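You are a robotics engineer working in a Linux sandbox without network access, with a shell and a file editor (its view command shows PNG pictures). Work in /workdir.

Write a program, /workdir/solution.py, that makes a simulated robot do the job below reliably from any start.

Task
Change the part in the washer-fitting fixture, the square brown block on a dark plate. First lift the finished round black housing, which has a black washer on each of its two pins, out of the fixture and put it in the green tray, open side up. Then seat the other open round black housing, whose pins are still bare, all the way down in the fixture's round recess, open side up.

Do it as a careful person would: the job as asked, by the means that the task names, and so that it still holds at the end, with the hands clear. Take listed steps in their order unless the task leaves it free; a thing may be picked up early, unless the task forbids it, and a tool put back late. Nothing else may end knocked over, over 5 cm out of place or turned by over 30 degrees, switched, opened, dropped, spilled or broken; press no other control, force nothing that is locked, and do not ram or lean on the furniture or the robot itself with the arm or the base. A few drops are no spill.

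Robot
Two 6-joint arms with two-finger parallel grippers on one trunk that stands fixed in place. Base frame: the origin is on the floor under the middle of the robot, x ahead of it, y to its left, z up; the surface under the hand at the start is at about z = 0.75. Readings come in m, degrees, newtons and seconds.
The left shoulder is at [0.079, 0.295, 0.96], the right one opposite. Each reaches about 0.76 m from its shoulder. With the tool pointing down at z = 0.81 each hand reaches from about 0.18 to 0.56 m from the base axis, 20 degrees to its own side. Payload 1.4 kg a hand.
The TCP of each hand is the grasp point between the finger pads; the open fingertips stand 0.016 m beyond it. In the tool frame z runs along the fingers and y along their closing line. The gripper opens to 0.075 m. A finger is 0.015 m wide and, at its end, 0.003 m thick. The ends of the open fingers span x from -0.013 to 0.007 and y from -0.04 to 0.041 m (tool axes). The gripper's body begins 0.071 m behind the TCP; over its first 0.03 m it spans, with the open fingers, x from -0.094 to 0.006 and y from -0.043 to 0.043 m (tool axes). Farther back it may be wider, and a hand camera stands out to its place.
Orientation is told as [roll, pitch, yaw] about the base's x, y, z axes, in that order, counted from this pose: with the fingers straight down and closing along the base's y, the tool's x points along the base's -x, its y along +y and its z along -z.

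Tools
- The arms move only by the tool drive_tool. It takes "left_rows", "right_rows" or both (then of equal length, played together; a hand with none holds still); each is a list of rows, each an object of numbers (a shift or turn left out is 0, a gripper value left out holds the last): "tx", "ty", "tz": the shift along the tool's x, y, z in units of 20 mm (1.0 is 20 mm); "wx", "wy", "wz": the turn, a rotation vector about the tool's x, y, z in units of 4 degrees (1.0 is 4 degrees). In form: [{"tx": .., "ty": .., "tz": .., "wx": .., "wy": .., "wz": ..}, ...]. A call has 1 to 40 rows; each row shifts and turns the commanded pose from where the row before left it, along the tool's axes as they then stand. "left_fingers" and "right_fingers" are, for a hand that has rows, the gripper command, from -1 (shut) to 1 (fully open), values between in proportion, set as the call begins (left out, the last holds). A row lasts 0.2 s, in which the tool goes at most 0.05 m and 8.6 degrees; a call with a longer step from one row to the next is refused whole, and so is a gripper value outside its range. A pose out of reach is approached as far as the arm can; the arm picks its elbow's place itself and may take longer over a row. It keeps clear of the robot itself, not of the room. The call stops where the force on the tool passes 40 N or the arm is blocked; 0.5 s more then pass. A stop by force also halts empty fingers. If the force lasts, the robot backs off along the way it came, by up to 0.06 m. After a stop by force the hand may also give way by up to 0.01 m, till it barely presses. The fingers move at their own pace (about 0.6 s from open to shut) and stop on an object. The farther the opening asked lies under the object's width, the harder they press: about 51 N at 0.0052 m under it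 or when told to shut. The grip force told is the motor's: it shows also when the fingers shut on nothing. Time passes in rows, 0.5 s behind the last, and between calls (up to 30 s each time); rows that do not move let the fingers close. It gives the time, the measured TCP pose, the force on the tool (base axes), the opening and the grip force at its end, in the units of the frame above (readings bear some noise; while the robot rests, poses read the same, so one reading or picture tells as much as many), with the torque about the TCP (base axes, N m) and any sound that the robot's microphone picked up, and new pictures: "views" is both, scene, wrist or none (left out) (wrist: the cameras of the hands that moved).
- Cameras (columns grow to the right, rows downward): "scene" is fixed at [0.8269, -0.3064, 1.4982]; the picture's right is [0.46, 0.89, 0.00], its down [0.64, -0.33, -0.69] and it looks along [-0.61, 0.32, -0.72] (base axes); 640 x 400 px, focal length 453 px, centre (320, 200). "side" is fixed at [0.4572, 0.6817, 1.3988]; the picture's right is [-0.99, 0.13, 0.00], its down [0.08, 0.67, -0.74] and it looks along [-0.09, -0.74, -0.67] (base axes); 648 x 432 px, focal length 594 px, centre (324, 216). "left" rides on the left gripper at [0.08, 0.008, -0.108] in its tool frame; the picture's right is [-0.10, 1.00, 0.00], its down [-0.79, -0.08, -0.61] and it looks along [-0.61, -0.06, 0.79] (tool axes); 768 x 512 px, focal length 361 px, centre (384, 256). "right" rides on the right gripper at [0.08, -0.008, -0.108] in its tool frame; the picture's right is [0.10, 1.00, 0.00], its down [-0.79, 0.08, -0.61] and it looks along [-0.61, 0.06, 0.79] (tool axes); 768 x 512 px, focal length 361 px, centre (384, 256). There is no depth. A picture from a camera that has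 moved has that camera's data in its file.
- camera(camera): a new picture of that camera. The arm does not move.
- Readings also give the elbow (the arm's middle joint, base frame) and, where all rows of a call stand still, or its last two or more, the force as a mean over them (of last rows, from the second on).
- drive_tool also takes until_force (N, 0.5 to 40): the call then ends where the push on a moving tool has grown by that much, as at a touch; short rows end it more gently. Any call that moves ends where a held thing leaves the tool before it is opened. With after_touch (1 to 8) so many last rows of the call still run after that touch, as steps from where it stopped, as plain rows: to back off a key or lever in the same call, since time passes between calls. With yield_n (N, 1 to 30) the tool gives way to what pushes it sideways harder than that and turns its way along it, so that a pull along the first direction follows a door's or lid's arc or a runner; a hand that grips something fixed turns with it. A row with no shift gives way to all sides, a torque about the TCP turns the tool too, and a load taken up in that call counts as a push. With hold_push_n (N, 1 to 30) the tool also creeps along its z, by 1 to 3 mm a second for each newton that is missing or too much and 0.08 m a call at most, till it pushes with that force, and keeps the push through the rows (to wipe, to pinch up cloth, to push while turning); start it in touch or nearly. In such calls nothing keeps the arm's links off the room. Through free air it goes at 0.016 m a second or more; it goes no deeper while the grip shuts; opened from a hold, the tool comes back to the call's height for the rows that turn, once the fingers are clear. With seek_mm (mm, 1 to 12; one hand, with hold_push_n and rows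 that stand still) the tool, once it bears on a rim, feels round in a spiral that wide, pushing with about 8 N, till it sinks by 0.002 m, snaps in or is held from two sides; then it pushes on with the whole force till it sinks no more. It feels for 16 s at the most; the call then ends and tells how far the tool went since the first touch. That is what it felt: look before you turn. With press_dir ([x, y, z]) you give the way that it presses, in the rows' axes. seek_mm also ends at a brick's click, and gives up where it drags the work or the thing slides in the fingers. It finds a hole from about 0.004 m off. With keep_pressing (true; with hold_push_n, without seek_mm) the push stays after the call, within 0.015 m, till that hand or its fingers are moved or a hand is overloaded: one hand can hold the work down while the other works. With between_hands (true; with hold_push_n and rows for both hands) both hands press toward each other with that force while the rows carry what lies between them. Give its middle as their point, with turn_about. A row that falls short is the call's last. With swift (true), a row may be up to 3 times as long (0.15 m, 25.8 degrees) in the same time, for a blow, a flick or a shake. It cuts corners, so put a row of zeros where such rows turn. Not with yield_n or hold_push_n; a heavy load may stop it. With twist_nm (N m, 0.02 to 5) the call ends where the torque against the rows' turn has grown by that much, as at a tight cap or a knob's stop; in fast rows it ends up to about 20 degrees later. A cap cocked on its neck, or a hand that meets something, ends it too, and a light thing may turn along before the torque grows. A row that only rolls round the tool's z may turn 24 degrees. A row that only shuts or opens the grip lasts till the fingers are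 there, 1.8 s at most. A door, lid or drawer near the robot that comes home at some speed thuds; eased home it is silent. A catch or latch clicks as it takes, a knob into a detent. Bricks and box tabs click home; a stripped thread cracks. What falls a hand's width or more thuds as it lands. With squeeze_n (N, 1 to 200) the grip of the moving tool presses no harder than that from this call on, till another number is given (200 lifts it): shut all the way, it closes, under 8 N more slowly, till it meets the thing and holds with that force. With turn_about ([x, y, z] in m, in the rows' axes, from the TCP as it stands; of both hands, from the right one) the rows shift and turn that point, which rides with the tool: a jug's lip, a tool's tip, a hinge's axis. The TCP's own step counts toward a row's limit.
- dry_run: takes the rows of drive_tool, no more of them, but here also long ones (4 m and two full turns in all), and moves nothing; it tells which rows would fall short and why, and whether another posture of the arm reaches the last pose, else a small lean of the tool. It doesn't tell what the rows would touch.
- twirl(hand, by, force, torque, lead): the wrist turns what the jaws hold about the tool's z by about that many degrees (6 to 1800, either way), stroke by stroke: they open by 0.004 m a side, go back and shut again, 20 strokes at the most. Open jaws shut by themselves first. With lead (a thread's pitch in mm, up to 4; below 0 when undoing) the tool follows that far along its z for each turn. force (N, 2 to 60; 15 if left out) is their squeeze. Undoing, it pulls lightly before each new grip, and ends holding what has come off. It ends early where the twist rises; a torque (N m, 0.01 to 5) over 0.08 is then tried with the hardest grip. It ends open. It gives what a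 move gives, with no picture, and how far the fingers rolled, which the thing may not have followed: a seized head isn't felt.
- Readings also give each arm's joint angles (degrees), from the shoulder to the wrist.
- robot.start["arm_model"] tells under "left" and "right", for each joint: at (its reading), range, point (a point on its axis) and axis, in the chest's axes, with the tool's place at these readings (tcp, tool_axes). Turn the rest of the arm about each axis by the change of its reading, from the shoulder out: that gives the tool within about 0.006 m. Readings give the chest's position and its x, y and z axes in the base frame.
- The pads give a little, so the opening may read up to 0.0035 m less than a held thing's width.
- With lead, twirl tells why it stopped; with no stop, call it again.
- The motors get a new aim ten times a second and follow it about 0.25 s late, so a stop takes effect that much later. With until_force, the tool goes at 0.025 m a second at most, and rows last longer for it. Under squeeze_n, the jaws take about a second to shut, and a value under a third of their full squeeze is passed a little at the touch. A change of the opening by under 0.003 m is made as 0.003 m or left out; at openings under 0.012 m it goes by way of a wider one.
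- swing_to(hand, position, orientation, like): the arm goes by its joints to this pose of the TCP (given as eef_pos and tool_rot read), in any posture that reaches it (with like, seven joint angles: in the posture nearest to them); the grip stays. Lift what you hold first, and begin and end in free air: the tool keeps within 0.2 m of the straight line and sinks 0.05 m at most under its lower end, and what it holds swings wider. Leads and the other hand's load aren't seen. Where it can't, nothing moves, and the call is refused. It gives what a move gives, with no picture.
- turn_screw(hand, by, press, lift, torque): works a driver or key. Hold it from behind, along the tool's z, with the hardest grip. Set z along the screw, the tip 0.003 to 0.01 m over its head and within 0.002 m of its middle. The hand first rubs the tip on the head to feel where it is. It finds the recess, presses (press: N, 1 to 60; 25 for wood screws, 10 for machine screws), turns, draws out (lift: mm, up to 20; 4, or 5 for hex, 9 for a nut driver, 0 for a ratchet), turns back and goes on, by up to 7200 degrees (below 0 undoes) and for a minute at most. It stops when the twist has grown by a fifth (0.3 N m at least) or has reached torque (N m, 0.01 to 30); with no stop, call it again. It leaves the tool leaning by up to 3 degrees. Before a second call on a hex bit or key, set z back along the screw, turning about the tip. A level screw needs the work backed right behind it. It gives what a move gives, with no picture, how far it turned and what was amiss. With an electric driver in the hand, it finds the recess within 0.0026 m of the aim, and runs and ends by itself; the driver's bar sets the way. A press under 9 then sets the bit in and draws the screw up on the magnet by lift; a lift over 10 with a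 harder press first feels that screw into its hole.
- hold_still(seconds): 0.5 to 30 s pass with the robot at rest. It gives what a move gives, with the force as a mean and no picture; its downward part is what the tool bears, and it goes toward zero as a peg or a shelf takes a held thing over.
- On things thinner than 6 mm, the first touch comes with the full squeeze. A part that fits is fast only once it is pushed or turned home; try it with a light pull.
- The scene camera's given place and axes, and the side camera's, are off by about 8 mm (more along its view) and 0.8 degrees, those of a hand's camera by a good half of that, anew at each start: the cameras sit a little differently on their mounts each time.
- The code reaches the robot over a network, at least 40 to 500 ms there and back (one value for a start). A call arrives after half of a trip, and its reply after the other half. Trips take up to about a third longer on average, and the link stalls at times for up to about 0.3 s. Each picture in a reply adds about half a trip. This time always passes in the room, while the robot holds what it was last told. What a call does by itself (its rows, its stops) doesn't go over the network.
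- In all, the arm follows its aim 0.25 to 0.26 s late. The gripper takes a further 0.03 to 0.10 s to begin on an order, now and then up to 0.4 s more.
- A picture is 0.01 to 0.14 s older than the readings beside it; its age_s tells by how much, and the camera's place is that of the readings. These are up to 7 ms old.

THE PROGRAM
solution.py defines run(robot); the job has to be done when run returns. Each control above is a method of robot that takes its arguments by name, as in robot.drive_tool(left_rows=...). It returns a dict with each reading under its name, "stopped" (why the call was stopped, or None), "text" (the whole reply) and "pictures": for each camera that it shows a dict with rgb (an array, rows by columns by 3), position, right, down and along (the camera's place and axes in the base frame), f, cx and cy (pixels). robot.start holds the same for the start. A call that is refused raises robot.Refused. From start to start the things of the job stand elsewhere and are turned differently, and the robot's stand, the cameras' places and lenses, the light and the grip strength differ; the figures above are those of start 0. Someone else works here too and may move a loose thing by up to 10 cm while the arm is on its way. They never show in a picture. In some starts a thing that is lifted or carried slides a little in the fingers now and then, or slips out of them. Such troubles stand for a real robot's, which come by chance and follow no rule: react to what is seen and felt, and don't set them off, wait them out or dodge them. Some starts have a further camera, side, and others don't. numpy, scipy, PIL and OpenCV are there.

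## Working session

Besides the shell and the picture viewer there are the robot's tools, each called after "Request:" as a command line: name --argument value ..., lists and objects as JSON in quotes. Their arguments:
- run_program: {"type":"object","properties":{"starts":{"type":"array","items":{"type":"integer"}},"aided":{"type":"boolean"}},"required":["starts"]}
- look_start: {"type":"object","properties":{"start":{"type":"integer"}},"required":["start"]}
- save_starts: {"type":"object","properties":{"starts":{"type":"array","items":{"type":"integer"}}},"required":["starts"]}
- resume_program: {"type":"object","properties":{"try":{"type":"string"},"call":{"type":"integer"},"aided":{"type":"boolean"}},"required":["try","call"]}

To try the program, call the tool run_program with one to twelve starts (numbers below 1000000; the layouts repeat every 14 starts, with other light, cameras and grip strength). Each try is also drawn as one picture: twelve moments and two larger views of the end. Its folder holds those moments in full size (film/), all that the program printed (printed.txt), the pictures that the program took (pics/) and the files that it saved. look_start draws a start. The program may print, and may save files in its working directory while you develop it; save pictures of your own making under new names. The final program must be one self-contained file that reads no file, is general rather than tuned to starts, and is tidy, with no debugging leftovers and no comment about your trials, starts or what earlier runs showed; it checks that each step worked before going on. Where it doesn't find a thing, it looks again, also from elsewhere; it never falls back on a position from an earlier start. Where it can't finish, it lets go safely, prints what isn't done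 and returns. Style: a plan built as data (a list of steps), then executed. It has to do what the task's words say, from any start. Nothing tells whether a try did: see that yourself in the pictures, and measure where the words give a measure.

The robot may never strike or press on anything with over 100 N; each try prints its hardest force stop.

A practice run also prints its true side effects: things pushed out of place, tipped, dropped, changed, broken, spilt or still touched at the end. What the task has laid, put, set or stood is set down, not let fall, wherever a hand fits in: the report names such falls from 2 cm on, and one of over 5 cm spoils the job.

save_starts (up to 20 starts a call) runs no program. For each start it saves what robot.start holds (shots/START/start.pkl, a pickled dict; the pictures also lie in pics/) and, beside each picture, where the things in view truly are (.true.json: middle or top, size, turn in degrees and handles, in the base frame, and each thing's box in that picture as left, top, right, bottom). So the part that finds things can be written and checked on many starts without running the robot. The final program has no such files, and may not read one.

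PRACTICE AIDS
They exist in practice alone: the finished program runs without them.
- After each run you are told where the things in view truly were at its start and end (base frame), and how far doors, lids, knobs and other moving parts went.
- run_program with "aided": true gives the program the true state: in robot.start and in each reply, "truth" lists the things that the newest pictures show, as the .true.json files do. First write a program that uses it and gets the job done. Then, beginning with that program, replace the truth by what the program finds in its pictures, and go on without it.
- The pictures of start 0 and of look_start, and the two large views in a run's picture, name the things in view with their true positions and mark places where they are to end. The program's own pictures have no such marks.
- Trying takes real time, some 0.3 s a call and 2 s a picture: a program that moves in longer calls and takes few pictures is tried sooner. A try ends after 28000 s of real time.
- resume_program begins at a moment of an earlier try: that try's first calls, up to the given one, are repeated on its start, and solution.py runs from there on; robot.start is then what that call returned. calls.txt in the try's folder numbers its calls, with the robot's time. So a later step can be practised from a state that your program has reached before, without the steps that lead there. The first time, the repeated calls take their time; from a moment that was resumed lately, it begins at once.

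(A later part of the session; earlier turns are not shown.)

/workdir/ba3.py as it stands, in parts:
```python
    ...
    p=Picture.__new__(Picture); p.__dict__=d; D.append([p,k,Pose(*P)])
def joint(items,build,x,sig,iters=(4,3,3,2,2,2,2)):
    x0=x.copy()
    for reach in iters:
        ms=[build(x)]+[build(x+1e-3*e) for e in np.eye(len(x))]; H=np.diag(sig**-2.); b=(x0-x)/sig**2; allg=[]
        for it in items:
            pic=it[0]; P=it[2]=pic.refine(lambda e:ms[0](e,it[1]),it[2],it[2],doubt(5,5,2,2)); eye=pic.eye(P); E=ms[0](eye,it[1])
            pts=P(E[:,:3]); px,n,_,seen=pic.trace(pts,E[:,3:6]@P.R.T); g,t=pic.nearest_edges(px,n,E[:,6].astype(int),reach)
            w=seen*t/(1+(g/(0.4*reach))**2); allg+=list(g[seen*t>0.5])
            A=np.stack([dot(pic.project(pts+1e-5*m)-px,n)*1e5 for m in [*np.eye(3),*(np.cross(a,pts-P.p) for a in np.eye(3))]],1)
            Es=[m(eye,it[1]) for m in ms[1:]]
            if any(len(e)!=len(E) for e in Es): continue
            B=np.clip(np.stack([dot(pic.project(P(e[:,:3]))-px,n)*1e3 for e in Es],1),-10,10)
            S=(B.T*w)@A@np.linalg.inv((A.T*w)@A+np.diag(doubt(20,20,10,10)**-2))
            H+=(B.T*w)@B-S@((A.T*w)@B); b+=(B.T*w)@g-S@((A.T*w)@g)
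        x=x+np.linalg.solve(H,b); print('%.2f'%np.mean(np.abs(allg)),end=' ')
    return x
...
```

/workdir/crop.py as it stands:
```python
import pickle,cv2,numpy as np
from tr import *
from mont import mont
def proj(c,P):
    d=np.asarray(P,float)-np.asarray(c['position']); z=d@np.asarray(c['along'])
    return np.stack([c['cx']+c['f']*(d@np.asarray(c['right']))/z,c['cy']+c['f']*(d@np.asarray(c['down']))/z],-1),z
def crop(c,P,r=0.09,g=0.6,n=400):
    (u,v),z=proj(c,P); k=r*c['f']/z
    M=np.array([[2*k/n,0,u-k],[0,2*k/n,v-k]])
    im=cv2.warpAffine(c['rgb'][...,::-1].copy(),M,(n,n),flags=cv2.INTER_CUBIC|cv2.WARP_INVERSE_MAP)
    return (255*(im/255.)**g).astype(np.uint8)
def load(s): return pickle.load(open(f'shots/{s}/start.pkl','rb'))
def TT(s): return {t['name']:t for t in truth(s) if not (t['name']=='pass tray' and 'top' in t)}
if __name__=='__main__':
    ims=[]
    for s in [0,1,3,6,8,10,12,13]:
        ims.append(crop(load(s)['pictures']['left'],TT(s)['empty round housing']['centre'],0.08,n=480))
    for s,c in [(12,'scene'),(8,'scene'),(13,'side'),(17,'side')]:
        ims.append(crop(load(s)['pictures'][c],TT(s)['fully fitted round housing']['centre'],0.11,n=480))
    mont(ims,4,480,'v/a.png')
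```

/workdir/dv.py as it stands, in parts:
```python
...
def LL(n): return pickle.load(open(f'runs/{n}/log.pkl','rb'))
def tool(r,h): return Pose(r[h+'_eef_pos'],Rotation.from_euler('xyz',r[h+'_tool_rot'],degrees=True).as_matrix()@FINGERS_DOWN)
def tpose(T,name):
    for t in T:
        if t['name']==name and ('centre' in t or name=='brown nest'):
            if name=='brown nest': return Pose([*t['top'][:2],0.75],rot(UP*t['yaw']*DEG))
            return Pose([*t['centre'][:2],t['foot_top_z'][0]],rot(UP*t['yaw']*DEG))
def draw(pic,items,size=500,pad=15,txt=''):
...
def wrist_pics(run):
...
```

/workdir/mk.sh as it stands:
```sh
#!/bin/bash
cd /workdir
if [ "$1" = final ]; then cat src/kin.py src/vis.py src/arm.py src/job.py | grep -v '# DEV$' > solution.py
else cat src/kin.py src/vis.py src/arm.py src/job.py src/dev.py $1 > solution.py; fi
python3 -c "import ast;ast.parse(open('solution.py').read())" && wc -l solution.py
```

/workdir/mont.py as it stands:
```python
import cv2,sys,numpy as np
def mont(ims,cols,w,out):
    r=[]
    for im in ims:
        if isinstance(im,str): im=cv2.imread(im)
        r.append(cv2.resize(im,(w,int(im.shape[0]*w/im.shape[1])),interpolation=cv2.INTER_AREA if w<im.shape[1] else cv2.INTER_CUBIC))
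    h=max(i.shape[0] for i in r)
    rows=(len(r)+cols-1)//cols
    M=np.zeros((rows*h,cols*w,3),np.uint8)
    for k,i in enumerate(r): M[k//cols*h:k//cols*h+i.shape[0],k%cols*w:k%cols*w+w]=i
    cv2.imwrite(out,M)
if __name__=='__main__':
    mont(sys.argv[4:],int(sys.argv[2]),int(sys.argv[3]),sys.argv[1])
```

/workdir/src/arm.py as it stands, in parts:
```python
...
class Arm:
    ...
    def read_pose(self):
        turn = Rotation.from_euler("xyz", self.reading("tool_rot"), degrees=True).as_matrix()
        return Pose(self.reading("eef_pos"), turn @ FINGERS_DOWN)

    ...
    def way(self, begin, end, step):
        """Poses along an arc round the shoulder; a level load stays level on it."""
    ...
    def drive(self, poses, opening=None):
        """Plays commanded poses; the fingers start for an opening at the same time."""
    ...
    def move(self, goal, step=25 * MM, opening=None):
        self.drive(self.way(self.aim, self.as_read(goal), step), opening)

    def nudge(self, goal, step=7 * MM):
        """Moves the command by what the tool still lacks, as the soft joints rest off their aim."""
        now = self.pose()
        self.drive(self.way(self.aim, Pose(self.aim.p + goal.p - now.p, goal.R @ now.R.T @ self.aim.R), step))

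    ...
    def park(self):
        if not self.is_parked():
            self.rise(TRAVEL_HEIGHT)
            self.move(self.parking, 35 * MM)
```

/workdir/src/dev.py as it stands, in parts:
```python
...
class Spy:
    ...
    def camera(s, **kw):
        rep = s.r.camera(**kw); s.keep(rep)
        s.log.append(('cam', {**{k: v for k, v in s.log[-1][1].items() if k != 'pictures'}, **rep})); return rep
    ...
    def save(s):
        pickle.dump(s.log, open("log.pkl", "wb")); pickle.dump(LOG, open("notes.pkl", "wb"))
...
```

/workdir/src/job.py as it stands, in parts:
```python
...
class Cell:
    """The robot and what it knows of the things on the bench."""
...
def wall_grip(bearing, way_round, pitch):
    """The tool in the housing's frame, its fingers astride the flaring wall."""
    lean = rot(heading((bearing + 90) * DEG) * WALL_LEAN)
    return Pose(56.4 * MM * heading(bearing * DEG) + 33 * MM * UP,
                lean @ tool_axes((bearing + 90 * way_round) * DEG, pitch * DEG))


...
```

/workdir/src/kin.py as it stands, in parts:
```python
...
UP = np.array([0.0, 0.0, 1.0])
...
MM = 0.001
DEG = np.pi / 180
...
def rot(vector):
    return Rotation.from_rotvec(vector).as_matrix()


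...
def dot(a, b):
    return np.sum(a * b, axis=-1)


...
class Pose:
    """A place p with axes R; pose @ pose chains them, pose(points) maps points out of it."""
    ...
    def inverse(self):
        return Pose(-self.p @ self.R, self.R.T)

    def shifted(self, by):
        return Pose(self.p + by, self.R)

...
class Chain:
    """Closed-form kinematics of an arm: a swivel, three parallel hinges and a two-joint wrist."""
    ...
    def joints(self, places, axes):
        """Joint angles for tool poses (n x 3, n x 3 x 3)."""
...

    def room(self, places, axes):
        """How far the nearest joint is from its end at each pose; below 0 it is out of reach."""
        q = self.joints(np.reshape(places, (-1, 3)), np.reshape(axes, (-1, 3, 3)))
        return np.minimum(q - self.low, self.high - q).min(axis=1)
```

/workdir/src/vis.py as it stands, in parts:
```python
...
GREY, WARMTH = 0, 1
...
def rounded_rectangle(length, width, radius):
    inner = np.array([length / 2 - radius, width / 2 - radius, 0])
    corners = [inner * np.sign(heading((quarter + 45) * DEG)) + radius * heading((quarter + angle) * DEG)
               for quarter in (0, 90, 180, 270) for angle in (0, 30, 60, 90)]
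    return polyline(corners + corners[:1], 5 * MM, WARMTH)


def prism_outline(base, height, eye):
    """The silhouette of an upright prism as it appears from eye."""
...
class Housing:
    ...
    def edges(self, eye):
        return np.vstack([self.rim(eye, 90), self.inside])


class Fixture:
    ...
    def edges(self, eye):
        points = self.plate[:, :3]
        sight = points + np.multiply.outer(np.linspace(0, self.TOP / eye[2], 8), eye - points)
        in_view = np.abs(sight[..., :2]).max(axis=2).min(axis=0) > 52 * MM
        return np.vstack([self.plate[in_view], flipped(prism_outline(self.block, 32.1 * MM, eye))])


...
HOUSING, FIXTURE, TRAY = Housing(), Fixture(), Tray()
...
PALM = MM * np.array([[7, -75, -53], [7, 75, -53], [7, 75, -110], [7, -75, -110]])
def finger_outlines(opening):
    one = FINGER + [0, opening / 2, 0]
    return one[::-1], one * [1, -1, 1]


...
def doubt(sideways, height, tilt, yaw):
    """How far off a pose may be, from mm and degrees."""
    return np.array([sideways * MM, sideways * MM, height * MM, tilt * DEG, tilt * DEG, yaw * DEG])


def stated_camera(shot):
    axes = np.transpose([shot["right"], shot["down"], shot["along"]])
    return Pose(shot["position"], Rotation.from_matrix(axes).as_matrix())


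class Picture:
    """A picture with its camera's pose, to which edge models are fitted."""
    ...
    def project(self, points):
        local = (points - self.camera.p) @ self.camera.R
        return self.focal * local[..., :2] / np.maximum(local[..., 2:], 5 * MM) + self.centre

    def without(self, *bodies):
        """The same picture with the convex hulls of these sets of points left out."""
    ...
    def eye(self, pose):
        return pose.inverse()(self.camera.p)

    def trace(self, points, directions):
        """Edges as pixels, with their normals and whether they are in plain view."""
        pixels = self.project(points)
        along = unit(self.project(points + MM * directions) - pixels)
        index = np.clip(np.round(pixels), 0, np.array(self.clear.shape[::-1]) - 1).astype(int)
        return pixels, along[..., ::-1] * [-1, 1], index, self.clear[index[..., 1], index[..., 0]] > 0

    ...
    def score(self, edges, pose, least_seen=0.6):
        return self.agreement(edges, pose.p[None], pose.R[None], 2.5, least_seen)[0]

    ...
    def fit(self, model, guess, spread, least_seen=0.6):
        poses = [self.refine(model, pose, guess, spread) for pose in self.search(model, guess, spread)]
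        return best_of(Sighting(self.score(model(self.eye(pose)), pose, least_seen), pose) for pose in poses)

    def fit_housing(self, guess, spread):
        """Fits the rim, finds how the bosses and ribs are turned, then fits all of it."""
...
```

```bash
cd /workdir && cat > jl.py <<'E'
from dv import *
import sys
run=sys.argv[1]; L=LL(run); N=pickle.load(open(f'runs/{run}/notes.pkl','rb')); h=sys.argv[2]; C=Chain(L[0][1],h); prev=None
for n in [n for n in N if n[0]=='aim' and n[1]==h][:int(sys.argv[3])]:
    r=L[n[4]][1]; T=tool(r,h); qa=C.joints(n[2][None],n[3][None])[0]/DEG; q=C.joints(T.p[None],T.R[None])[0]/DEG
    if prev is not None: print('%3d'%n[4],'daim',' '.join('%5.1f'%v for v in qa-prev[0]),'| dq',' '.join('%5.1f'%v for v in q-prev[1]),'| lag',' '.join('%5.2f'%v for v in qa-q),'|',(n[2]-T.p)*1000)
    prev=qa,q
E
python3 jl.py 007_start0 right 22; python3 jl.py 007_start1 right 7
```

```text
  7 daim  -1.6 -13.6  31.5 -23.2 -17.9 -82.9 | dq  -1.6 -11.7  30.2 -23.0 -17.7 -82.9 | lag -0.18 -0.71  0.30 -0.32 -0.44 -0.39 | [1.  0.4 5.1]
  9 daim  -0.4   1.6   8.0 -12.8  -0.5  -0.1 | dq  -0.2   0.4   7.7 -12.7  -0.6  -0.3 | lag -0.29  0.49  0.61 -0.45 -0.38 -0.21 | [-1.1 -2.8 -7. ]
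 11 daim  -0.1   1.3   0.4  -0.3   0.2   0.2 | dq  -0.1   1.0   0.9  -0.7  -0.0   0.0 | lag -0.29  0.80  0.11 -0.04 -0.15 -0.07 | [-0.4 -3.1 -7.6]
 12 daim   0.9   4.4  -2.6  -1.9   0.6   1.0 | dq   0.4   4.2  -1.6  -1.8   0.3   0.5 | lag  0.20  0.99 -0.86 -0.08  0.20  0.40 | [ 1.1  2.6 -3.9]
 13 daim   0.5   0.1  -0.9  -0.1   0.4   0.4 | dq   0.4   0.5  -1.2   0.9   0.4   0.4 | lag  0.32  0.65 -0.51 -1.05  0.11  0.40 | [ 2.2  5.2 -1.1]
 15 daim   1.3  -0.0   0.1  -2.0   1.6   3.1 | dq   1.3  -0.0  -0.0  -1.7   1.8   3.5 | lag  0.30  0.61 -0.36 -1.36 -0.07  0.07 | [ 2.3  6.  -0.8]
 17 daim   3.2   0.6  -0.7  -2.9   7.7  13.1 | dq   3.3   0.4  -0.6  -3.6   7.3  13.0 | lag  0.29  0.85 -0.49 -0.63  0.31  0.23 | [ 0.9  3.4 -3.6]
 18 daim  -0.1   0.2  -0.1   0.7   0.1   0.3 | dq   0.1   0.1  -0.2   0.2   0.3   0.2 | lag  0.12  0.97 -0.40 -0.17  0.07  0.27 | [-0.4  0.9 -6.2]
 20 daim   0.0  -6.0  -6.3  12.3   0.0  -0.0 | dq   0.0  -4.5  -5.5  11.5  -0.0   0.1 | lag  0.07 -0.54 -1.19  0.66  0.09  0.19 | [ 2.8  3.2 10.9]
 21 daim  -4.1  11.1 -29.6  29.1   8.7  65.1 | dq  -3.8  10.7 -31.2  29.8   8.9  65.0 | lag -0.18 -0.12  0.47  0.00 -0.06  0.29 | [-0.6 -2.1 -1.4]
 23 daim   6.2 -11.1  28.4 -26.8  -2.2 -52.3 | dq   5.8 -10.4  28.7 -26.7  -1.7 -51.7 | lag  0.15 -0.86  0.25 -0.06 -0.54 -0.30 | [-1.5  2.5  6.1]
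 25 daim   0.5   2.1   6.5 -10.5  -0.1  -0.4 | dq   0.6   0.4   6.0  -9.8  -0.2  -0.4 | lag  0.10  0.81  0.82 -0.77 -0.35 -0.27 | [ -3.3  -0.8 -10.8]
 27 daim   0.0   1.8   0.4  -0.7   0.4   0.1 | dq   0.0   1.8   1.4  -1.3  -0.0  -0.0 | lag  0.08  0.85 -0.16 -0.23  0.05 -0.12 | [-0.4  0.3 -6.1]
 28 daim  -0.0  -0.1  -0.8   0.5   0.4   0.2 | dq  -0.0   0.1  -0.4   0.2   0.2   0.0 | lag  0.09  0.68 -0.61  0.07  0.22  0.02 | [ 1.   1.3 -2.6]
 29 daim   0.0   4.5  -3.7  -1.1   0.2   0.1 | dq  -0.0   4.2  -3.9  -0.2   0.1  -0.1 | lag  0.12  0.97 -0.39 -0.79  0.33  0.21 | [ 1.6  2.  -5.1]
 30 daim   0.0   0.3   0.3  -0.9   0.1   0.2 | dq   0.2   0.0  -0.0  -0.9   0.3   0.4 | lag  0.00  1.20 -0.08 -0.83  0.10  0.01 | [ 0.5  0.1 -9. ]
 32 daim   0.4   1.2  -1.1   0.5   1.4   2.3 | dq   0.5   0.6  -0.9   0.5   1.8   2.1 | lag -0.08  1.79 -0.20 -0.91 -0.29  0.13 | [ -0.2  -0.  -13.9]
 33 daim  -0.1   0.6  -0.1  -0.1  -0.4   0.1 | dq  -0.1   0.3  -0.6   0.6   0.0   0.2 | lag -0.09  2.05  0.31 -1.58 -0.66  0.07 | [ -1.5  -0.1 -18.3]
 35 daim  -0.1   0.5   0.2  -0.6  -0.3   0.5 | dq  -0.0   0.1  -0.1  -0.1  -0.0   0.3 | lag -0.18  2.52  0.59 -2.07 -0.89  0.28 | [ -2.3  -1.  -23.5]
 36 daim  -0.1   0.5   0.3  -0.5  -0.2   0.2 | dq  -0.1  -0.0   0.2  -0.3  -0.1   0.2 | lag -0.22  3.02  0.69 -2.30 -1.05  0.28 | [ -3.2  -1.8 -28.3]
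 38 daim  -0.0  -6.1  -5.1  11.3  -0.0  -0.0 | dq  -0.0  -2.3  -3.7   8.4  -0.5  -0.0 | lag -0.18 -0.79 -0.71  0.52 -0.53  0.30 | [ 2.2  2.3 10.2]
  7 daim  -0.8   3.1  -1.2   2.3 -22.6 -85.4 | dq  -0.6   4.5  -2.3   1.8 -22.3 -85.2 | lag -0.30 -0.11  0.01  0.36 -0.46 -0.19 | [ 0.  -1.9  0.6]
  9 daim   1.2  -0.8  12.8 -16.2   5.0   0.5 | dq   0.6  -0.0  12.3 -15.1   4.2   0.2 | lag  0.28 -0.84  0.54 -0.73  0.32  0.16 | [0.2 2.3 6. ]
 11 daim   0.8  -0.7   0.6  -1.5   0.8   0.7 | dq   0.8  -0.8   1.2  -1.8   0.7   0.8 | lag  0.27 -0.78 -0.02 -0.44  0.46  0.08 | [1.8 3.  8.4]
 12 daim   0.8   4.1  -2.9  -1.6   0.5   0.6 | dq   0.7   1.6  -2.3  -0.6   0.6   0.7 | lag  0.32  1.68 -0.56 -1.50  0.43  0.01 | [ 2.7  4.5 -9.6]
 13 daim   0.1   2.6  -0.8  -0.9  -0.0  -0.0 | dq   0.1   0.8  -1.4   1.2   0.3   0.6 | lag  0.27  3.48  0.01 -3.63  0.09 -0.65 | [  3.1   5.4 -26.2]
 15 daim   0.2   0.8   4.6  -7.6  -0.2  -0.1 | dq   0.1  -1.1   3.2  -4.1   0.1   0.5 | lag  0.45  5.35  1.41 -7.10 -0.19 -1.23 | [  1.3   7.3 -44.7]
```

```bash
cd /workdir && cat > jl2.py <<'E'
from dv import *
import sys
np.set_printoptions(precision=2)
for run in sys.argv[1:]:
  L=LL(run); N=pickle.load(open(f'runs/{run}/notes.pkl','rb'))
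  for h in ('left','right'):
    C=Chain(L[0][1],h); prev=None; D=[]
    for n in [n for n in N if n[0]=='aim' and n[1]==h]:
        r=L[n[4]][1]; T=tool(r,h); qa=C.joints(n[2][None],n[3][None])[0]/DEG; q=np.delete(r[h+'_joint angles'],2); qi=C.joints(T.p[None],T.R[None])[0]/DEG
        if r['stopped'] or 'out of reach' in r['text']: break
        if prev is not None: D.append(np.r_[q-prev,qa-q,qi-q,0.001<r[h+'_grip_width']<0.01 ])
        prev=q
    if len(D)<4: continue
    D=np.array(D); print(run,h,len(D),'ik-read mean',D[:,12:18].mean(0),'sd',D[:,12:18].std(0))
    for ld in (0,1):
        o=''
        for j in range(6):
            for s in (1,-1):
                v=D[(D[:,j]*s>0.25)&(D[:,18]==ld),6+j]
                o+=' %5.2f~%.2f'%(np.median(v),np.median(abs(v-np.median(v)))*1.5) if len(v) else '      -    '
            o+=' |'
        print('  ',ld,o)
E
python3 jl2.py 007_start0 007_start1 006_start10 005_start10
```

```text
007_start0 right 42 ik-read mean [ 0.01  0.03 -0.04  0.01  0.    0.  ] sd [0.03 0.05 0.09 0.07 0.04 0.04]
   0   0.19~0.17 -0.25~0.15 |  0.87~0.44 -0.78~0.23 |  0.44~0.38 -0.44~0.37 | -0.15~1.11 -0.47~0.44 |  0.15~0.24 -0.45~0.14 |  0.15~0.18 -0.29~0.11 |
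   1       -          -     |      -          -     |      -          -     |      -          -     |      -          -     |      -          -     |
007_start1 right 8 ik-read mean [ 0.02 -0.   -0.    0.    0.02 -0.01] sd [0.03 0.05 0.05 0.05 0.03 0.02]
   0   0.31~0.02 -0.28~0.00 |  1.63~2.72  2.30~4.60 |  1.41~1.39  0.06~0.01 | -1.67~2.98 -4.34~5.69 |  0.36~0.16 -0.43~0.00 | -0.33~0.54 -0.18~0.00 |
   1       -          -     |      -          -     |      -          -     |      -          -     |      -          -     |      -          -     |
006_start10 left 45 ik-read mean [-0.06 -0.    0.03 -0.01 -0.   -0.05] sd [0.04 0.05 0.07 0.07 0.04 0.05]
   0   0.31~0.24 -0.12~0.18 |  0.69~0.22 -0.36~0.35 |  0.18~0.31 -0.43~0.19 |  0.25~0.18 -0.33~0.32 |  0.43~0.23 -0.30~0.21 |  0.53~0.23 -0.12~0.21 |
   1   0.05~0.00      -     |  0.80~0.86 -0.64~0.09 |  0.53~0.31 -0.43~0.11 |  0.32~0.13 -0.57~0.02 |  0.00~0.00  2.50~0.60 | -0.47~0.00  0.23~0.00 |
006_start10 right 23 ik-read mean [ 0.02  0.04 -0.01 -0.03  0.01  0.04] sd [0.04 0.04 0.06 0.06 0.04 0.05]
   0   0.19~0.09 -0.20~0.05 |  0.95~0.28 -0.66~0.17 |  0.37~0.28 -0.81~0.36 |  0.09~0.49 -0.10~0.33 |  0.23~0.10 -0.17~0.23 |  0.20~0.21 -0.16~0.07 |
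   1       -     -0.31~0.00 |  0.35~0.17 -0.56~1.13 |  0.55~0.00 -0.58~0.00 | -0.12~0.81 -0.24~0.34 |  0.92~0.00      -     |  0.14~0.00      -     |Traceback (most recent call last):
  File "/workdir/jl2.py", line 5, in <module>
    L=LL(run); N=pickle.load(open(f'runs/{run}/notes.pkl','rb'))
                             ~~~~^^^^^^^^^^^^^^^^^^^^^^^^^^^^^^
FileNotFoundError: [Errno 2] No such file or directory: 'runs/005_start10/notes.pkl'
```

```bash
cd /workdir && python3 - <<'E'
k=open('src/kin.py').read()
k=k.replace('''    def room(self, places''','''    def tool_at(self, joints):
        pose = self.tool
        for point, axis, turn in list(zip(self.point, self.axis, joints - self.at))[::-1]:
            pose = Pose(point, rot(axis * turn)) @ pose.shifted(-point)
        return pose

    def room(self, places''')
open('src/kin.py','w').write(k)
E
cat > src/e5.py <<'E'
def run(robot):
    e=Spy(robot); c=Cell(e); a=c.arms[1]; C=a.chain; c.arms[0].park()
    B=Pose([0.47,0.0,0.87],rot(-90*DEG*UP))@wall_grip(-50,-1,-20); a.move(B)
    J=lambda P:C.joints(P.p[None],P.R[None])[0]
    D=np.array([.22,.75,.45,.35,.3,.25])*DEG
    def plain(G): a.nudge(G)
    def absolute(G): a.move(G,7*MM)
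    def comp(G,k=1.0,extra=0):
        q=J(a.read_pose()); lag=J(a.aim)-q; out=[]
        for P in a.way(a.read_pose(),G,7*MM):
            d=J(G)-q; w=np.clip(np.abs(d)/(0.25*DEG),0,1)
            lead=np.where(d>0,np.maximum(lag,k*D),np.minimum(lag,-k*D)); out.append(C.tool_at(J(P)+lag+w*(lead-lag)))
        a.drive(out+out[-1:]*extra)
    def still(G): a.drive([a.aim])
    def dither(G):
        out=a.way(a.aim,G,7*MM); q=J(G); d=np.sign(q-J(a.read_pose()))
        a.drive(out+[C.tool_at(q+d*D*k) for k in (1.2,1.2,1.2,-1,-1,.7,.7,0)])
    for name,seq in (('abs',[absolute,still,still]),('plain',[plain]*3),('comp',[comp]*3),('comp.7',[partial(comp,k=.7)]*3),('compx',[partial(comp,k=.8,extra=3)]*3),('dith',[dither]*2)):
        rng=np.random.default_rng(1); E=[]
        for i in range(14):
            G=B.shifted(rng.normal(size=3)*[4,4,10]*MM); r=[]
            for f in seq: f(G); r.append((a.pose().p-G.p)/MM)
            E.append(r)
        E=np.array(E); print(name,'rms',*np.sqrt((E**2).mean(0)),'change',*np.sqrt((np.diff(E,axis=1)**2).mean(0)))
    e.save()
E
./mk.sh src/e5.py
```

```text
995 solution.py
```

Request:
run_program --starts '[2,3]' --aided true

```text
start 2: the program ran to its end; ended at 284 s after 240 calls; force stops 0; side effects: none; picture: runs/008_start2/film.png
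truly, at the start (base frame, m): fully fitted round housing middle [0.52, -0.031, 0.8], turned -90.0 degrees; pass tray top [0.395, -0.389, 0.754], turned 96.0 degrees; empty round housing middle [0.317, 0.182, 0.775], turned -90.0 degrees; brown nest top [0.52, -0.03, 0.775], turned -90.0 degrees; pass tray middle [0.395, -0.389, 0.77], turned 96.0 degrees; rubber washer middle [0.541, -0.051, 0.81], turned -90.0 degrees; housing cover middle [0.595, -0.24, 0.765], turned -90.0 degrees; brown nest fixture middle [0.523, -0.034, 0.769], turned -90.0 degrees; rubber washer middle [0.541, -0.001, 0.81], turned -90.0 degrees
truly, at the end (base frame, m): fully fitted round housing middle [0.52, -0.031, 0.8], turned -90.0 degrees; pass tray top [0.395, -0.389, 0.754], turned 96.0 degrees; empty round housing middle [0.317, 0.182, 0.775], turned -90.0 degrees; brown nest top [0.52, -0.03, 0.775], turned -90.0 degrees; rubber washer middle [0.541, -0.051, 0.81], turned -90.0 degrees; rubber washer middle [0.541, -0.001, 0.81], turned -90.0 degrees; brown nest fixture middle [0.523, -0.034, 0.769], turned -90.0 degrees; housing cover middle [0.595, -0.24, 0.765], turned -90.0 degrees; tablet middle [0.596, 0.346, 0.799], turned -9.0 degrees; tablet button middle [0.63, 0.242, 0.761], slid to -0.0 (shut 0.0, open 0.001); pass tray middle [0.395, -0.389, 0.77], turned 96.0 degrees; black box lid middle [0.66, 0.434, 0.806], turned to -0.0 degrees (shut 0.0, open 170.0); green push-button switch middle [0.701, 0.276, 0.767], turned -23.0 degrees; black accessory box middle [0.66, 0.433, 0.777], turned -99.0 degrees
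truly, parts that move: tablet button slides from 0 (shut) to 1 (open) mm: -0 at the start, -0 to -0 on the way, -0 at the end; black box lid turns from 0 (shut) to 170 (open) degrees: -0 at the start, -0 to -0 on the way, -0 at the end
abs rms [1.8 1.1 2.5] [1.7 1.1 2.5] [1.7 1.1 2.4] change [0.2 0.1 0.2] [0.1 0.  0.1]
plain rms [1.5 1.1 4.4] [0.7 0.7 1.5] [0.9 0.8 2.1] change [1.6 1.5 3.8] [1.  1.  2.2]
comp rms [1.  0.8 1.3] [0.8 0.5 1. ] [0.9 0.6 1. ] change [1.3 1.1 1.5] [1.3 0.9 1.1]
comp.7 rms [0.9 0.7 2. ] [0.6 0.5 1.2] [1.1 0.6 1.2] change [1.2 0.8 2.5] [1.1 0.7 1. ]
compx rms [0.9 0.7 1.4] [0.8 0.6 1.1] [1.  0.7 1.1] change [1.2 0.9 1.6] [1.3 0.8 1.5]
dith rms [0.7 1.  2.1] [1.  0.7 1.2] change [1.1 1.  1.5]

start 3: the program ran to its end; ended at 299 s after 240 calls; force stops 0; side effects: none; picture: runs/008_start3/film.png
truly, at the start (base frame, m): fully fitted round housing middle [0.52, -0.031, 0.8], turned -90.0 degrees; pass tray top [0.356, -0.247, 0.754], turned 75.0 degrees; empty round housing middle [0.354, 0.228, 0.775], turned 88.0 degrees; brown nest top [0.52, -0.03, 0.775], turned -90.0 degrees; pass tray middle [0.356, -0.247, 0.77], turned 75.0 degrees; rubber washer middle [0.541, -0.051, 0.81], turned -90.0 degrees; rubber washer middle [0.541, -0.001, 0.81], turned -90.0 degrees; brown nest fixture middle [0.523, -0.034, 0.769], turned -90.0 degrees; housing cover middle [0.595, -0.24, 0.765], turned -90.0 degrees
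truly, at the end (base frame, m): fully fitted round housing middle [0.52, -0.031, 0.8], turned -90.0 degrees; pass tray top [0.356, -0.247, 0.754], turned 75.0 degrees; empty round housing middle [0.354, 0.228, 0.775], turned 88.0 degrees; brown nest top [0.52, -0.03, 0.775], turned -90.0 degrees; rubber washer middle [0.541, -0.051, 0.81], turned -90.0 degrees; rubber washer middle [0.541, -0.001, 0.81], turned -90.0 degrees; brown nest fixture middle [0.523, -0.034, 0.769], turned -90.0 degrees; pass tray middle [0.356, -0.247, 0.77], turned 75.0 degrees; housing cover middle [0.595, -0.24, 0.765], turned -90.0 degrees; tablet middle [0.596, 0.346, 0.799], turned -9.0 degrees; tablet button middle [0.63, 0.242, 0.761], slid to -0.0 (shut 0.0, open 0.001); black box lid middle [0.66, 0.434, 0.806], turned to -0.0 degrees (shut 0.0, open 170.0); green push-button switch middle [0.701, 0.276, 0.767], turned -23.0 degrees; black accessory box middle [0.66, 0.433, 0.777], turned -99.0 degrees
truly, parts that move: tablet button slides from 0 (shut) to 1 (open) mm: -0 at the start, -0 to -0 on the way, -0 at the end; black box lid turns from 0 (shut) to 170 (open) degrees: -0 at the start, -0 to -0 on the way, -0 at the end
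abs rms [1.6 1.  2.6] [1.5 1.  2.6] [1.5 1.  2.6] change [0.2 0.  0.2] [0.  0.1 0. ]
plain rms [1.8 1.1 4.7] [0.7 0.7 1.6] [0.6 0.7 1.1] change [2.  1.4 5. ] [0.5 0.6 1.2]
comp rms [0.6 0.6 1.9] [1.1 1.  1.6] [0.8 0.6 1.1] change [1.3 1.3 2.1] [1.3 1.2 1.9]
comp.7 rms [0.8 0.7 1.8] [0.7 0.5 0.5] [0.8 0.4 1.1] change [1.3 0.9 1.8] [1.2 0.6 1.2]
compx rms [0.7 0.7 1.4] [0.7 0.4 0.9] [0.7 0.5 1. ] change [1.3 0.9 1.4] [0.8 0.6 0.9]
dith rms [0.8 0.6 2.2] [0.6 0.9 1.1] change [1.  0.8 1.2]
```

```bash
cd /workdir && cut -c1-150 runs/007_start1/dbg.txt | grep -E "skew" | awk 'NR%3==1' | tr '\n' ' '; cut -c1-150 runs/007_start1/dbg.txt | tail -32 | head -16; echo;  cut -c1-170 runs/007_start0/dbg.txt | grep -A200 -e '-- take' | grep -v '^   skew' | tail -72 | head -52
```

```text
   skew [-0.   4.6  0. ] offset -12.2    skew [-6.   1.6  3.8] offset -11.6    skew [-3.6  1.1  3.2] offset -14.0    skew [-4.   1.4  3.2] offset -13.2    skew [-3.4  2.6  3.2] offset -15.4    skew [-3.6  2.9  3.1] offset -15.7    skew [-2.7  4.   1.8] offset -16.3    skew [-6.4  2.6  4.2] offset -9.8    skew [-3.3  3.3  1.8] offset -15.9    skew [-3.4  3.5  1.7] offset -13.9    skew [-3.1  3.7  1.5] offset 5.5   #94 r t 159.2 [500.2  88.4 839. ] [-28.8, -21.4, 94.8] F [-2.7, -3.0, 2.0] w 0.0206 0.1  stops so far: 1, the hardest at 43 N
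see finished housing 0.84 [-0.5  3.9  8. ] tilt 2.2 r 94.7 z 78.5 phi -49 lean 28.4 pitch -21.5 TRUE 112 263 low 25 tilt 0
   skew [-4.8  2.9  2.6] offset 37.3
TROUBLE the finished housing is no longer where it was
  #96 r t 163.1 [529.7  42.2 842.8] [-6.8, -33.1, 40.4] F [8.5, 7.2, -1.1] w 0.075 0.1  stops so far: 1, the hardest at 43 N
calibrate 0.50 [ -2.7   4.  -23.6] [-0.4  0.  -0. ]
see finished housing 0.71 [ 4.9 46.6 14.1] tilt 6.4 r 237.1 z 189.9 phi -12 lean 6.6 pitch -24.0 TRUE 112 262 low 25 tilt 0
   skew [-6.9  8.9  3.5] offset 317.1
-- park
-- park
  #98 r t 168.8 [ 495.2 -253.4  781.1] [0.9, -58.9, 7.5] F [-2.7, 0.5, 4.9] w 0.075 0.1 stopped in row 18 (right hand): the force on the tool passed i
TROUBLE the right arm stopped short (stopped in row 18 (right hand): the force on the tool passed its limit at 40 N (the readings are from after the s
-- park
-- park
  #99 r t 171.5 [ 468.  -292.2  784.6] [1.0, -60.3, 1.1] F [-1.8, 0.1, 10.5] w 0.075 0.0 stopped in row 9 (right hand): the force on the tool passed i
TROUBLE the right arm stopped short (stopped in row 9 (right hand): the force on the tool passed its limit at 40 N (the readings are from after the st

-- take
  #83 r t 134.8 [473.3 105.2 811.2] [-26.5, -26.4, 66.9] F [-2.6, -1.7, 2.6] w 0.0037 50.7 
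-- lift
  #84 r t 136.7 [470.9 104.6 821.8] [-25.4, -25.1, 66.9] F [-1.5, -1.7, -3.6] w 0.0036 50.9 
  #85 r t 138.2 [469.4 103.3 838.2] [-25.5, -25.2, 66.9] F [-0.1, -1.4, -3.2] w 0.0036 51.1 
see finished housing 0.83 [ 2.1  0.2 -0.3] tilt 2.9 r 58.3 z 32.7 phi -47 lean 24.4 pitch -29.4 TRUE 171 258 low 46 tilt 3
-- carry
  #87 r t 143.3 [ 345.4 -117.9  858.3] [-28.2, -29.9, 0.4] F [2.7, 7.5, -2.4] w 0.0036 50.5 
-- lower
see finished housing 0.83 [-0.  -0.2  0.2] tilt 2.6 r 58.0 z 32.8 phi -47 lean 24.2 pitch -29.2 TRUE -9 12 low 71 tilt 4
see green tray 0.55 [ 7.7 -5.4  2. ] tilt 1.0 REL [ 4.1 11.8 71.7] 3.5 TRUE -9 12 low 71 tilt 4
  #89 r t 146.4 [ 345.9 -116.7  848.8] [-27.3, -30.7, -0.2] F [-0.4, -0.3, 2.7] w 0.0036 51.5 
  #90 r t 147.6 [ 345.2 -118.4  840.6] [-28.2, -29.9, 0.2] F [-1.2, -0.3, 0.1] w 0.0036 51.2 
find green tray 0.61 [ 332.  -181.8  750. ] tilt 0.7
  #92 r t 149.5 [ 343.4 -127.   836.9] [-28.4, -27.8, 0.5] F [4.5, 5.1, -2.3] w 0.0036 51.0 
see finished housing 0.83 [ 0.1 -0.5  0.2] tilt 1.6 r 57.8 z 32.8 phi -47 lean 23.9 pitch -29.0 TRUE -11 3 low 53 tilt 2
see green tray 0.50 [ 4.8 -5.5  3. ] tilt 0.4 REL [-1.5  4.9 49.9] 2.0 TRUE -11 3 low 53 tilt 2
find green tray 0.60 [ 332.1 -181.9  750. ] tilt 0.6
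  #95 r t 153.0 [ 342.9 -125.5  841.6] [-27.1, -27.4, -0.1] F [3.6, 5.1, -2.0] w 0.0036 51.0 
see finished housing 0.83 [ 0.3 -0.8  0.2] tilt 0.6 r 57.6 z 32.8 phi -47 lean 23.7 pitch -28.7 TRUE -11 5 low 58 tilt 2
see green tray 0.51 [ 6.2 -5.6  1.4] tilt 0.9 REL [-2.2  8.6 55.2] 1.4 TRUE -11 5 low 58 tilt 2
find green tray 0.59 [ 332.1 -181.9  750. ] tilt 0.6
  #98 r t 156.6 [ 342.9 -125.5  842.1] [-27.1, -27.5, -0.1] F [1.3, 2.3, -1.6] w 0.0036 50.9 
see finished housing 0.82 [ 0.4 -1.1  0.2] tilt 0.9 r 57.5 z 32.9 phi -47 lean 23.5 pitch -28.5 TRUE -11 5 low 58 tilt 2
see green tray 0.51 [ 7.1 -5.5  0.8] tilt 0.3 REL [-2.6  8.4 56.4] 1.2 TRUE -11 5 low 58 tilt 2
find green tray 0.61 [ 332.1 -181.8  750. ] tilt 0.6
  #101 r t 160.2 [ 343.4 -125.5  842.3] [-26.2, -27.0, -0.5] F [3.6, 6.7, -2.8] w 0.0036 51.1 
TROUBLE the finished housing doesn't go down into the green tray
  #102 r t 169.0 [474.9 100.9 845.6] [-25.5, -25.2, 66.6] F [-5.7, -7.6, -1.0] w 0.0036 51.3 
  #103 r t 170.2 [471.7 106.7 839.9] [-25.8, -25.9, 67.3] F [2.5, 1.2, 0.4] w 0.0036 51.2 
  #104 r t 172.0 [470.4 105.2 814.2] [-26.5, -26.3, 67.3] F [2.0, 1.2, 1.1] w 0.0036 51.1 
  #105 r t 173.2 [471.9 104.  812. ] [-26.4, -26.0, 67.2] F [-9.8, -11.6, 1.8] w 0.0036 51.0 
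  #106 r t 175.9 [470.9 104.8 812.6] [-26.4, -26.0, 67.3] F [-0.7, 0.2, -0.7] w 0.0166 0.1 
  #107 r t 178.0 [458.1 102.1 828.9] [-26.7, -26.6, 67.6] F [7.6, 9.4, -2.3] w 0.0166 0.0 
  #108 r t 179.7 [455.4 100.4 878.9] [-26.4, -25.8, 67.5] F [-0.9, -1.7, -2.8] w 0.0166 0.1 
  #109 r t 181.7 [468.   27.2 892.5] [-0.8, -21.1, 38.8] F [1.1, 1.6, -0.7] w 0.075 0.2 
calibrate 0.88 [ 8.4  3.6 -3. ] [ 0.4 -0.1 -0. ]
see finished housing 0.82 [-0.5 -0.2  0.8] tilt 1.4 r 64.6 z 113.1 phi 27 lean -0.6 pitch -18.9 TRUE 175 259 low 25 tilt 0
-- park
-- park
  #111 r t 187.1 [ 278.4 -338.5  973.5] [-0.5, -11.9, -10.4] F [2.7, 0.8, 1.2] w 0.075 0.0 
```

```bash
cd /workdir && cat > sf.py <<'E'
# sf.py run cols size idx...  : draws the program's own fits
from dv import *
import sys
ims=[]
for a in sys.argv[3:]:
    if '_' in a: L=LL(a); N=pickle.load(open(f'runs/{a}/notes.pkl','rb')); continue
    i=int(a); F={n[5]:n for n in N if n[0]=='fit' and n[4]==i}; P=L[i][1]['pictures']
    if not F: ims.append(cv2.resize((255*(list(P.values())[0]['rgb'][...,::-1]/255.)**0.6).astype(np.uint8),(int(sys.argv[2]),)*2)); continue
    pic=Picture(P[list(F.values())[0][1]],Pose())
    ims.append(draw(pic,[({'h':HOUSING,'g':TRAY,'f':FIXTURE}[k].edges,Pose(n[2],n[3])) for k,n in F.items()],int(sys.argv[2]),txt=a+' '+' '.join('%.2f'%n[6] for n in F.values())))
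mont(ims,int(sys.argv[1]),int(sys.argv[2]),'v/a.png')
E
python3 sf.py 2 700 007_start0 88 93
```

```text
(no output)
```

View /workdir/v/a.png

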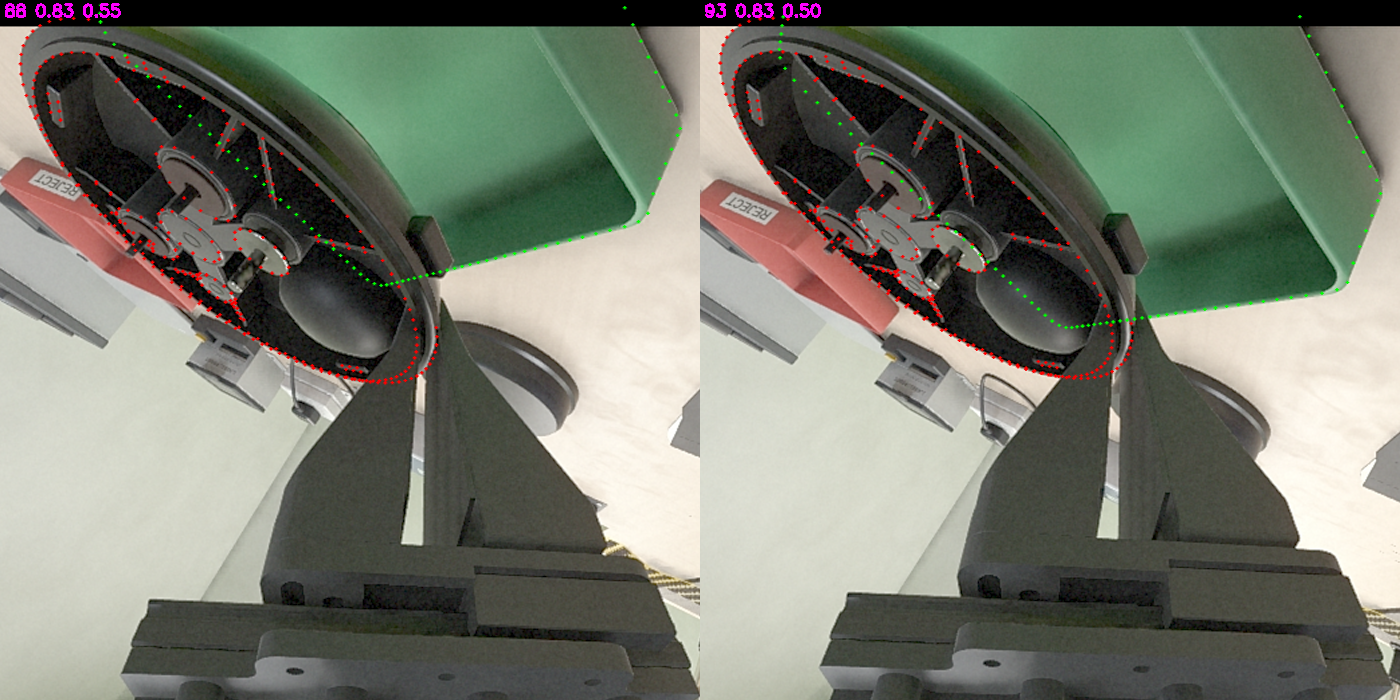

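```bash
cd /workdir && cat > t10.py <<'E'
from dv import *
exec(open('src/arm.py').read()); exec(open('src/job.py').read())
st=LL('007_start0')[0][1]; M=tool(st,'right').inverse()@stated_camera(st['pictures']['right']); base=Picture(st['pictures']['right'])
for model,yaws in ((TRAY,range(0,90,10)),(FIXTURE,range(0,360,30))):
 for z in (0.057,model.SEAT):
  for pitch in (0,-10,-20,-28):
    o=''
    for yaw in yaws:
        H=Pose([0,0,z],rot(UP*yaw*DEG)); T=H@wall_grip(0,-1,pitch); base.camera=T@M
        pic=base.without(T(PALM),*[T(f) for f in finger_outlines(0.004)],H(HOUSING.hull)); E=model.edges(pic.camera.p); pts=E[:,:3]
        px,n,_,seen=pic.trace(pts,E[:,3:6]); A=np.stack([dot(pic.project(pts+1e-5*m)-px,n)*1e5 for m in [*np.eye(3),*(np.cross(a,pts-0.03*UP) for a in np.eye(3))]],1)
        C=np.linalg.inv((A.T*seen)@A/1.5**2+np.diag(doubt(18,6,2,5)**-2)); sd=np.sqrt(np.diag(C))*1000
        o+=' %2d:%4.1f/%3.1f'%(100*seen.mean(),np.hypot(*sd[:2]),sd[2])
    print(int(z*1000),'%3d'%pitch,o)
E
python3 t10.py
```

```text
57   0  26: 1.0/2.5 31: 0.9/1.8 32: 0.7/1.5 31: 0.7/1.2 31: 0.8/0.9 31: 0.9/0.7 32: 0.9/0.6 35: 0.5/0.4 27: 3.0/1.9
57 -10  26:11.5/2.0 26: 0.7/1.5 27: 0.9/1.3 29: 0.8/0.8 29: 0.8/0.6 29: 0.9/0.5 31: 0.7/0.5 28: 2.9/1.5 26: 4.1/1.8
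57 -20  23: 7.9/2.5 24: 2.5/5.5 26: 1.2/1.0 27: 0.9/0.6 27: 0.9/0.6 29: 1.1/0.6 27: 2.9/1.7 26: 3.6/1.6 26: 7.2/5.2
57 -28  25:10.3/5.2 25: 2.9/4.4 26: 3.0/3.2 26: 2.1/2.7 25: 2.3/3.0 26: 2.1/1.2 26: 4.2/3.7 26: 5.9/4.4 26: 8.4/5.1
4   0  50: 0.4/0.6 55: 0.3/0.4 57: 0.3/0.3 58: 0.3/0.3 58: 0.3/0.2 58: 0.3/0.2 61: 0.3/0.3 60: 0.3/0.6 52: 1.1/1.1
4 -10  51: 0.6/0.6 50: 0.3/0.4 50: 0.3/0.3 51: 0.3/0.3 52: 0.3/0.2 53: 0.3/0.2 55: 0.3/0.3 54: 0.5/0.6 51: 1.4/1.0
4 -20  37: 0.5/0.6 40: 0.5/0.4 42: 0.4/0.3 45: 0.3/0.2 44: 0.3/0.2 47: 0.3/0.2 45: 0.4/0.2 40: 2.5/1.2 34: 2.4/1.8
4 -28  22: 0.8/0.9 35: 0.9/0.4 38: 0.5/0.3 40: 0.4/0.2 41: 0.4/0.2 39: 0.4/0.2 29: 2.9/0.8 26: 6.5/2.2 28: 9.4/2.3
57   0  40: 0.6/1.1 45: 0.3/0.5 44: 0.4/0.6 42: 0.4/0.7 45: 0.3/0.5 41: 0.4/0.9 48: 0.4/0.7 45: 0.3/0.6 46: 0.3/0.6 42: 0.4/0.6 40: 0.3/0.6 38: 0.4/0.8
57 -10  47: 0.6/1.2 42: 0.3/0.4 41: 0.3/0.5 46: 0.5/1.1 39: 0.4/0.5 37: 0.5/0.9 51: 0.5/1.1 39: 0.4/0.6 43: 0.3/0.4 46: 0.4/0.9 32: 0.4/0.5 37: 0.3/0.5
57 -20  36: 0.6/0.9 36: 0.4/0.5 36: 0.5/0.5 36: 0.9/1.6 34: 0.5/0.7 36: 0.5/0.5 37: 0.7/0.7 35: 0.4/0.4 37: 0.5/0.5 33: 1.1/1.7 31: 0.4/0.4 30: 0.5/0.8
57 -28  32: 0.9/0.7 34: 0.4/0.4 31: 0.6/0.7 33: 1.6/0.7 33: 0.6/0.7 31: 0.6/0.8 34: 2.4/0.8 35: 0.4/0.4 33: 0.5/0.6 33: 2.2/0.8 29: 0.4/0.4 27: 0.6/0.9
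25   0  35: 0.6/1.1 41: 0.5/1.0 36: 0.4/0.7 32: 0.6/1.2 38: 0.4/0.6 35: 0.5/1.0 33: 0.7/1.3 40: 0.3/0.5 40: 0.3/0.6 28: 0.6/1.3 36: 0.3/0.6 35: 0.4/0.8
25 -10  39: 0.5/0.9 41: 0.4/0.6 42: 0.3/0.5 33: 0.6/1.1 35: 0.3/0.4 41: 0.4/0.9 40: 0.6/1.1 34: 0.4/0.6 43: 0.2/0.3 36: 0.4/0.6 32: 0.3/0.7 33: 0.3/0.7
25 -20  40: 0.5/0.9 36: 0.4/0.6 36: 0.4/0.4 35: 0.7/1.1 31: 0.5/0.7 37: 0.4/0.4 38: 0.6/1.1 32: 0.5/0.7 36: 0.4/0.4 32: 0.9/1.7 28: 0.9/1.1 32: 0.5/0.7
25 -28  36: 0.9/1.3 37: 0.5/0.5 34: 0.5/0.4 35: 0.7/1.2 28: 0.8/1.0 33: 0.6/0.7 36: 1.0/1.6 31: 0.7/0.8 33: 0.8/0.7 32: 1.1/1.9 29: 0.5/0.7 30: 0.6/0.5
```

```bash
cd /workdir && cat > t8.py <<'E'
from dv import *
from crop import load,TT
t=open('ba3.py').read(); exec(t[t.index('def joint'):t.index('def bh')])
D=[]
for run,ids in (('006_start10',(24,26,28,34,52)),('007_start0',(88,93))):
  g=wrist_pics(run)
  for i in ids:
    pic,r,T=g(i); G=tpose(r['truth'],'pass tray'); H=tpose(r['truth'],'fully fitted round housing'); s,P=pic.fit_housing(H,doubt(12,8,4,1))
    pic=pic.without(P(HOUSING.hull)); sc,Q=pic.fit(TRAY.edges,P@H.inverse()@G,doubt(4,4,1,1),0.2); D.append([pic,'t',Q,P,G.inverse()@H,sc])
for s in range(0,20,2):
    st=load(s); pic=Picture(st['pictures']['right']); G=tpose(list(TT(s).values()),'pass tray'); u=pic.project(G.p)
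    if not(70<u[0]<700 and 50<u[1]<330): continue
    pic=pic.without(*[tool(st,'right')(o) for o in finger_outlines(0.075)])
    sc,Q=pic.fit(TRAY.edges,G,doubt(15,8,3,3)); D.append([pic,'t',Q,G,sc])
def bt(x):
    y=x*MM
    def m(e,k):
        b=rounded_rectangle(0.16,0.16,y[0]); E=prism_outline(b,y[1],e)
        E[:,:2]*=(1-(1-E[:,2:3]/y[1])*y[2]/0.16); E[E[:,2]==0,6]=GREY
        return E
    return m
x=joint(D,bt,np.array([9,34,0.]),np.array([5,5,5.]),(6,5,4,3,3,3,2,2)); print(x)
for d in D[:7]: print((d[2].inverse()@d[3]).p*1000,d[4].p*1000)
print(np.array([np.linalg.norm(d[2].p-d[0].camera.p)/np.linalg.norm(d[3].p-d[0].camera.p) for d in D[7:]])*100)
print(100*np.array([[d[-1],d[0].score(bt(x)(d[0].eye(d[2]),0),d[2],0.2)] for d in D]).T)
exec(open('src/arm.py').read()); exec(open('src/job.py').read())
for p in (0,-10,-20): print(p,[round(1000*min(wall_grip(0,1,p)(np.vstack(finger_outlines(w)))[:,2]),1) for w in (0.004,0.017,0.021)])
E
python3 t8.py
```

```text
0.28 0.25 0.23 0.21 0.21 0.21 0.19 0.19 [ 8.6 34.8  1.8]
[ 4.9 -3.1 69.7] [ 1. -3. 70.]
[ 0.8 -5.3 38.9] [-0.9 -5.6 37. ]
[ 0.  -6.7  6.4] [-0.9 -5.6  8. ]
[-2.9  2.4  4. ] [-3.4  1.3  4. ]
[-3.   2.4  3.9] [-3.4  1.3  4. ]
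[ 6.7 13.3 69.9] [ 0.8 15.  71. ]
[-8.8 13.5 58.8] [-6.5  9.4 53. ]
[ 98.2 101.4  99.3 100.9 101.5 101.2  99.3 100.9  99.1 102.3]
[[74.6 60.4 69.4 99.7 99.  71.8 60.  73.7 82.3 98.3 79.6 95.6 65.2 80.3 75.1 75.5 77.8]
 [78.  81.  85.7 99.  99.2 90.2 65.9 94.1 94.8 97.  75.2 96.8 94.9 96.6 97.3 97.5 95.7]]
0 [np.float64(16.5), np.float64(13.8), np.float64(13.0)]
-10 [np.float64(15.7), np.float64(13.0), np.float64(12.2)]
-20 [np.float64(15.3), np.float64(12.7), np.float64(11.9)]
```

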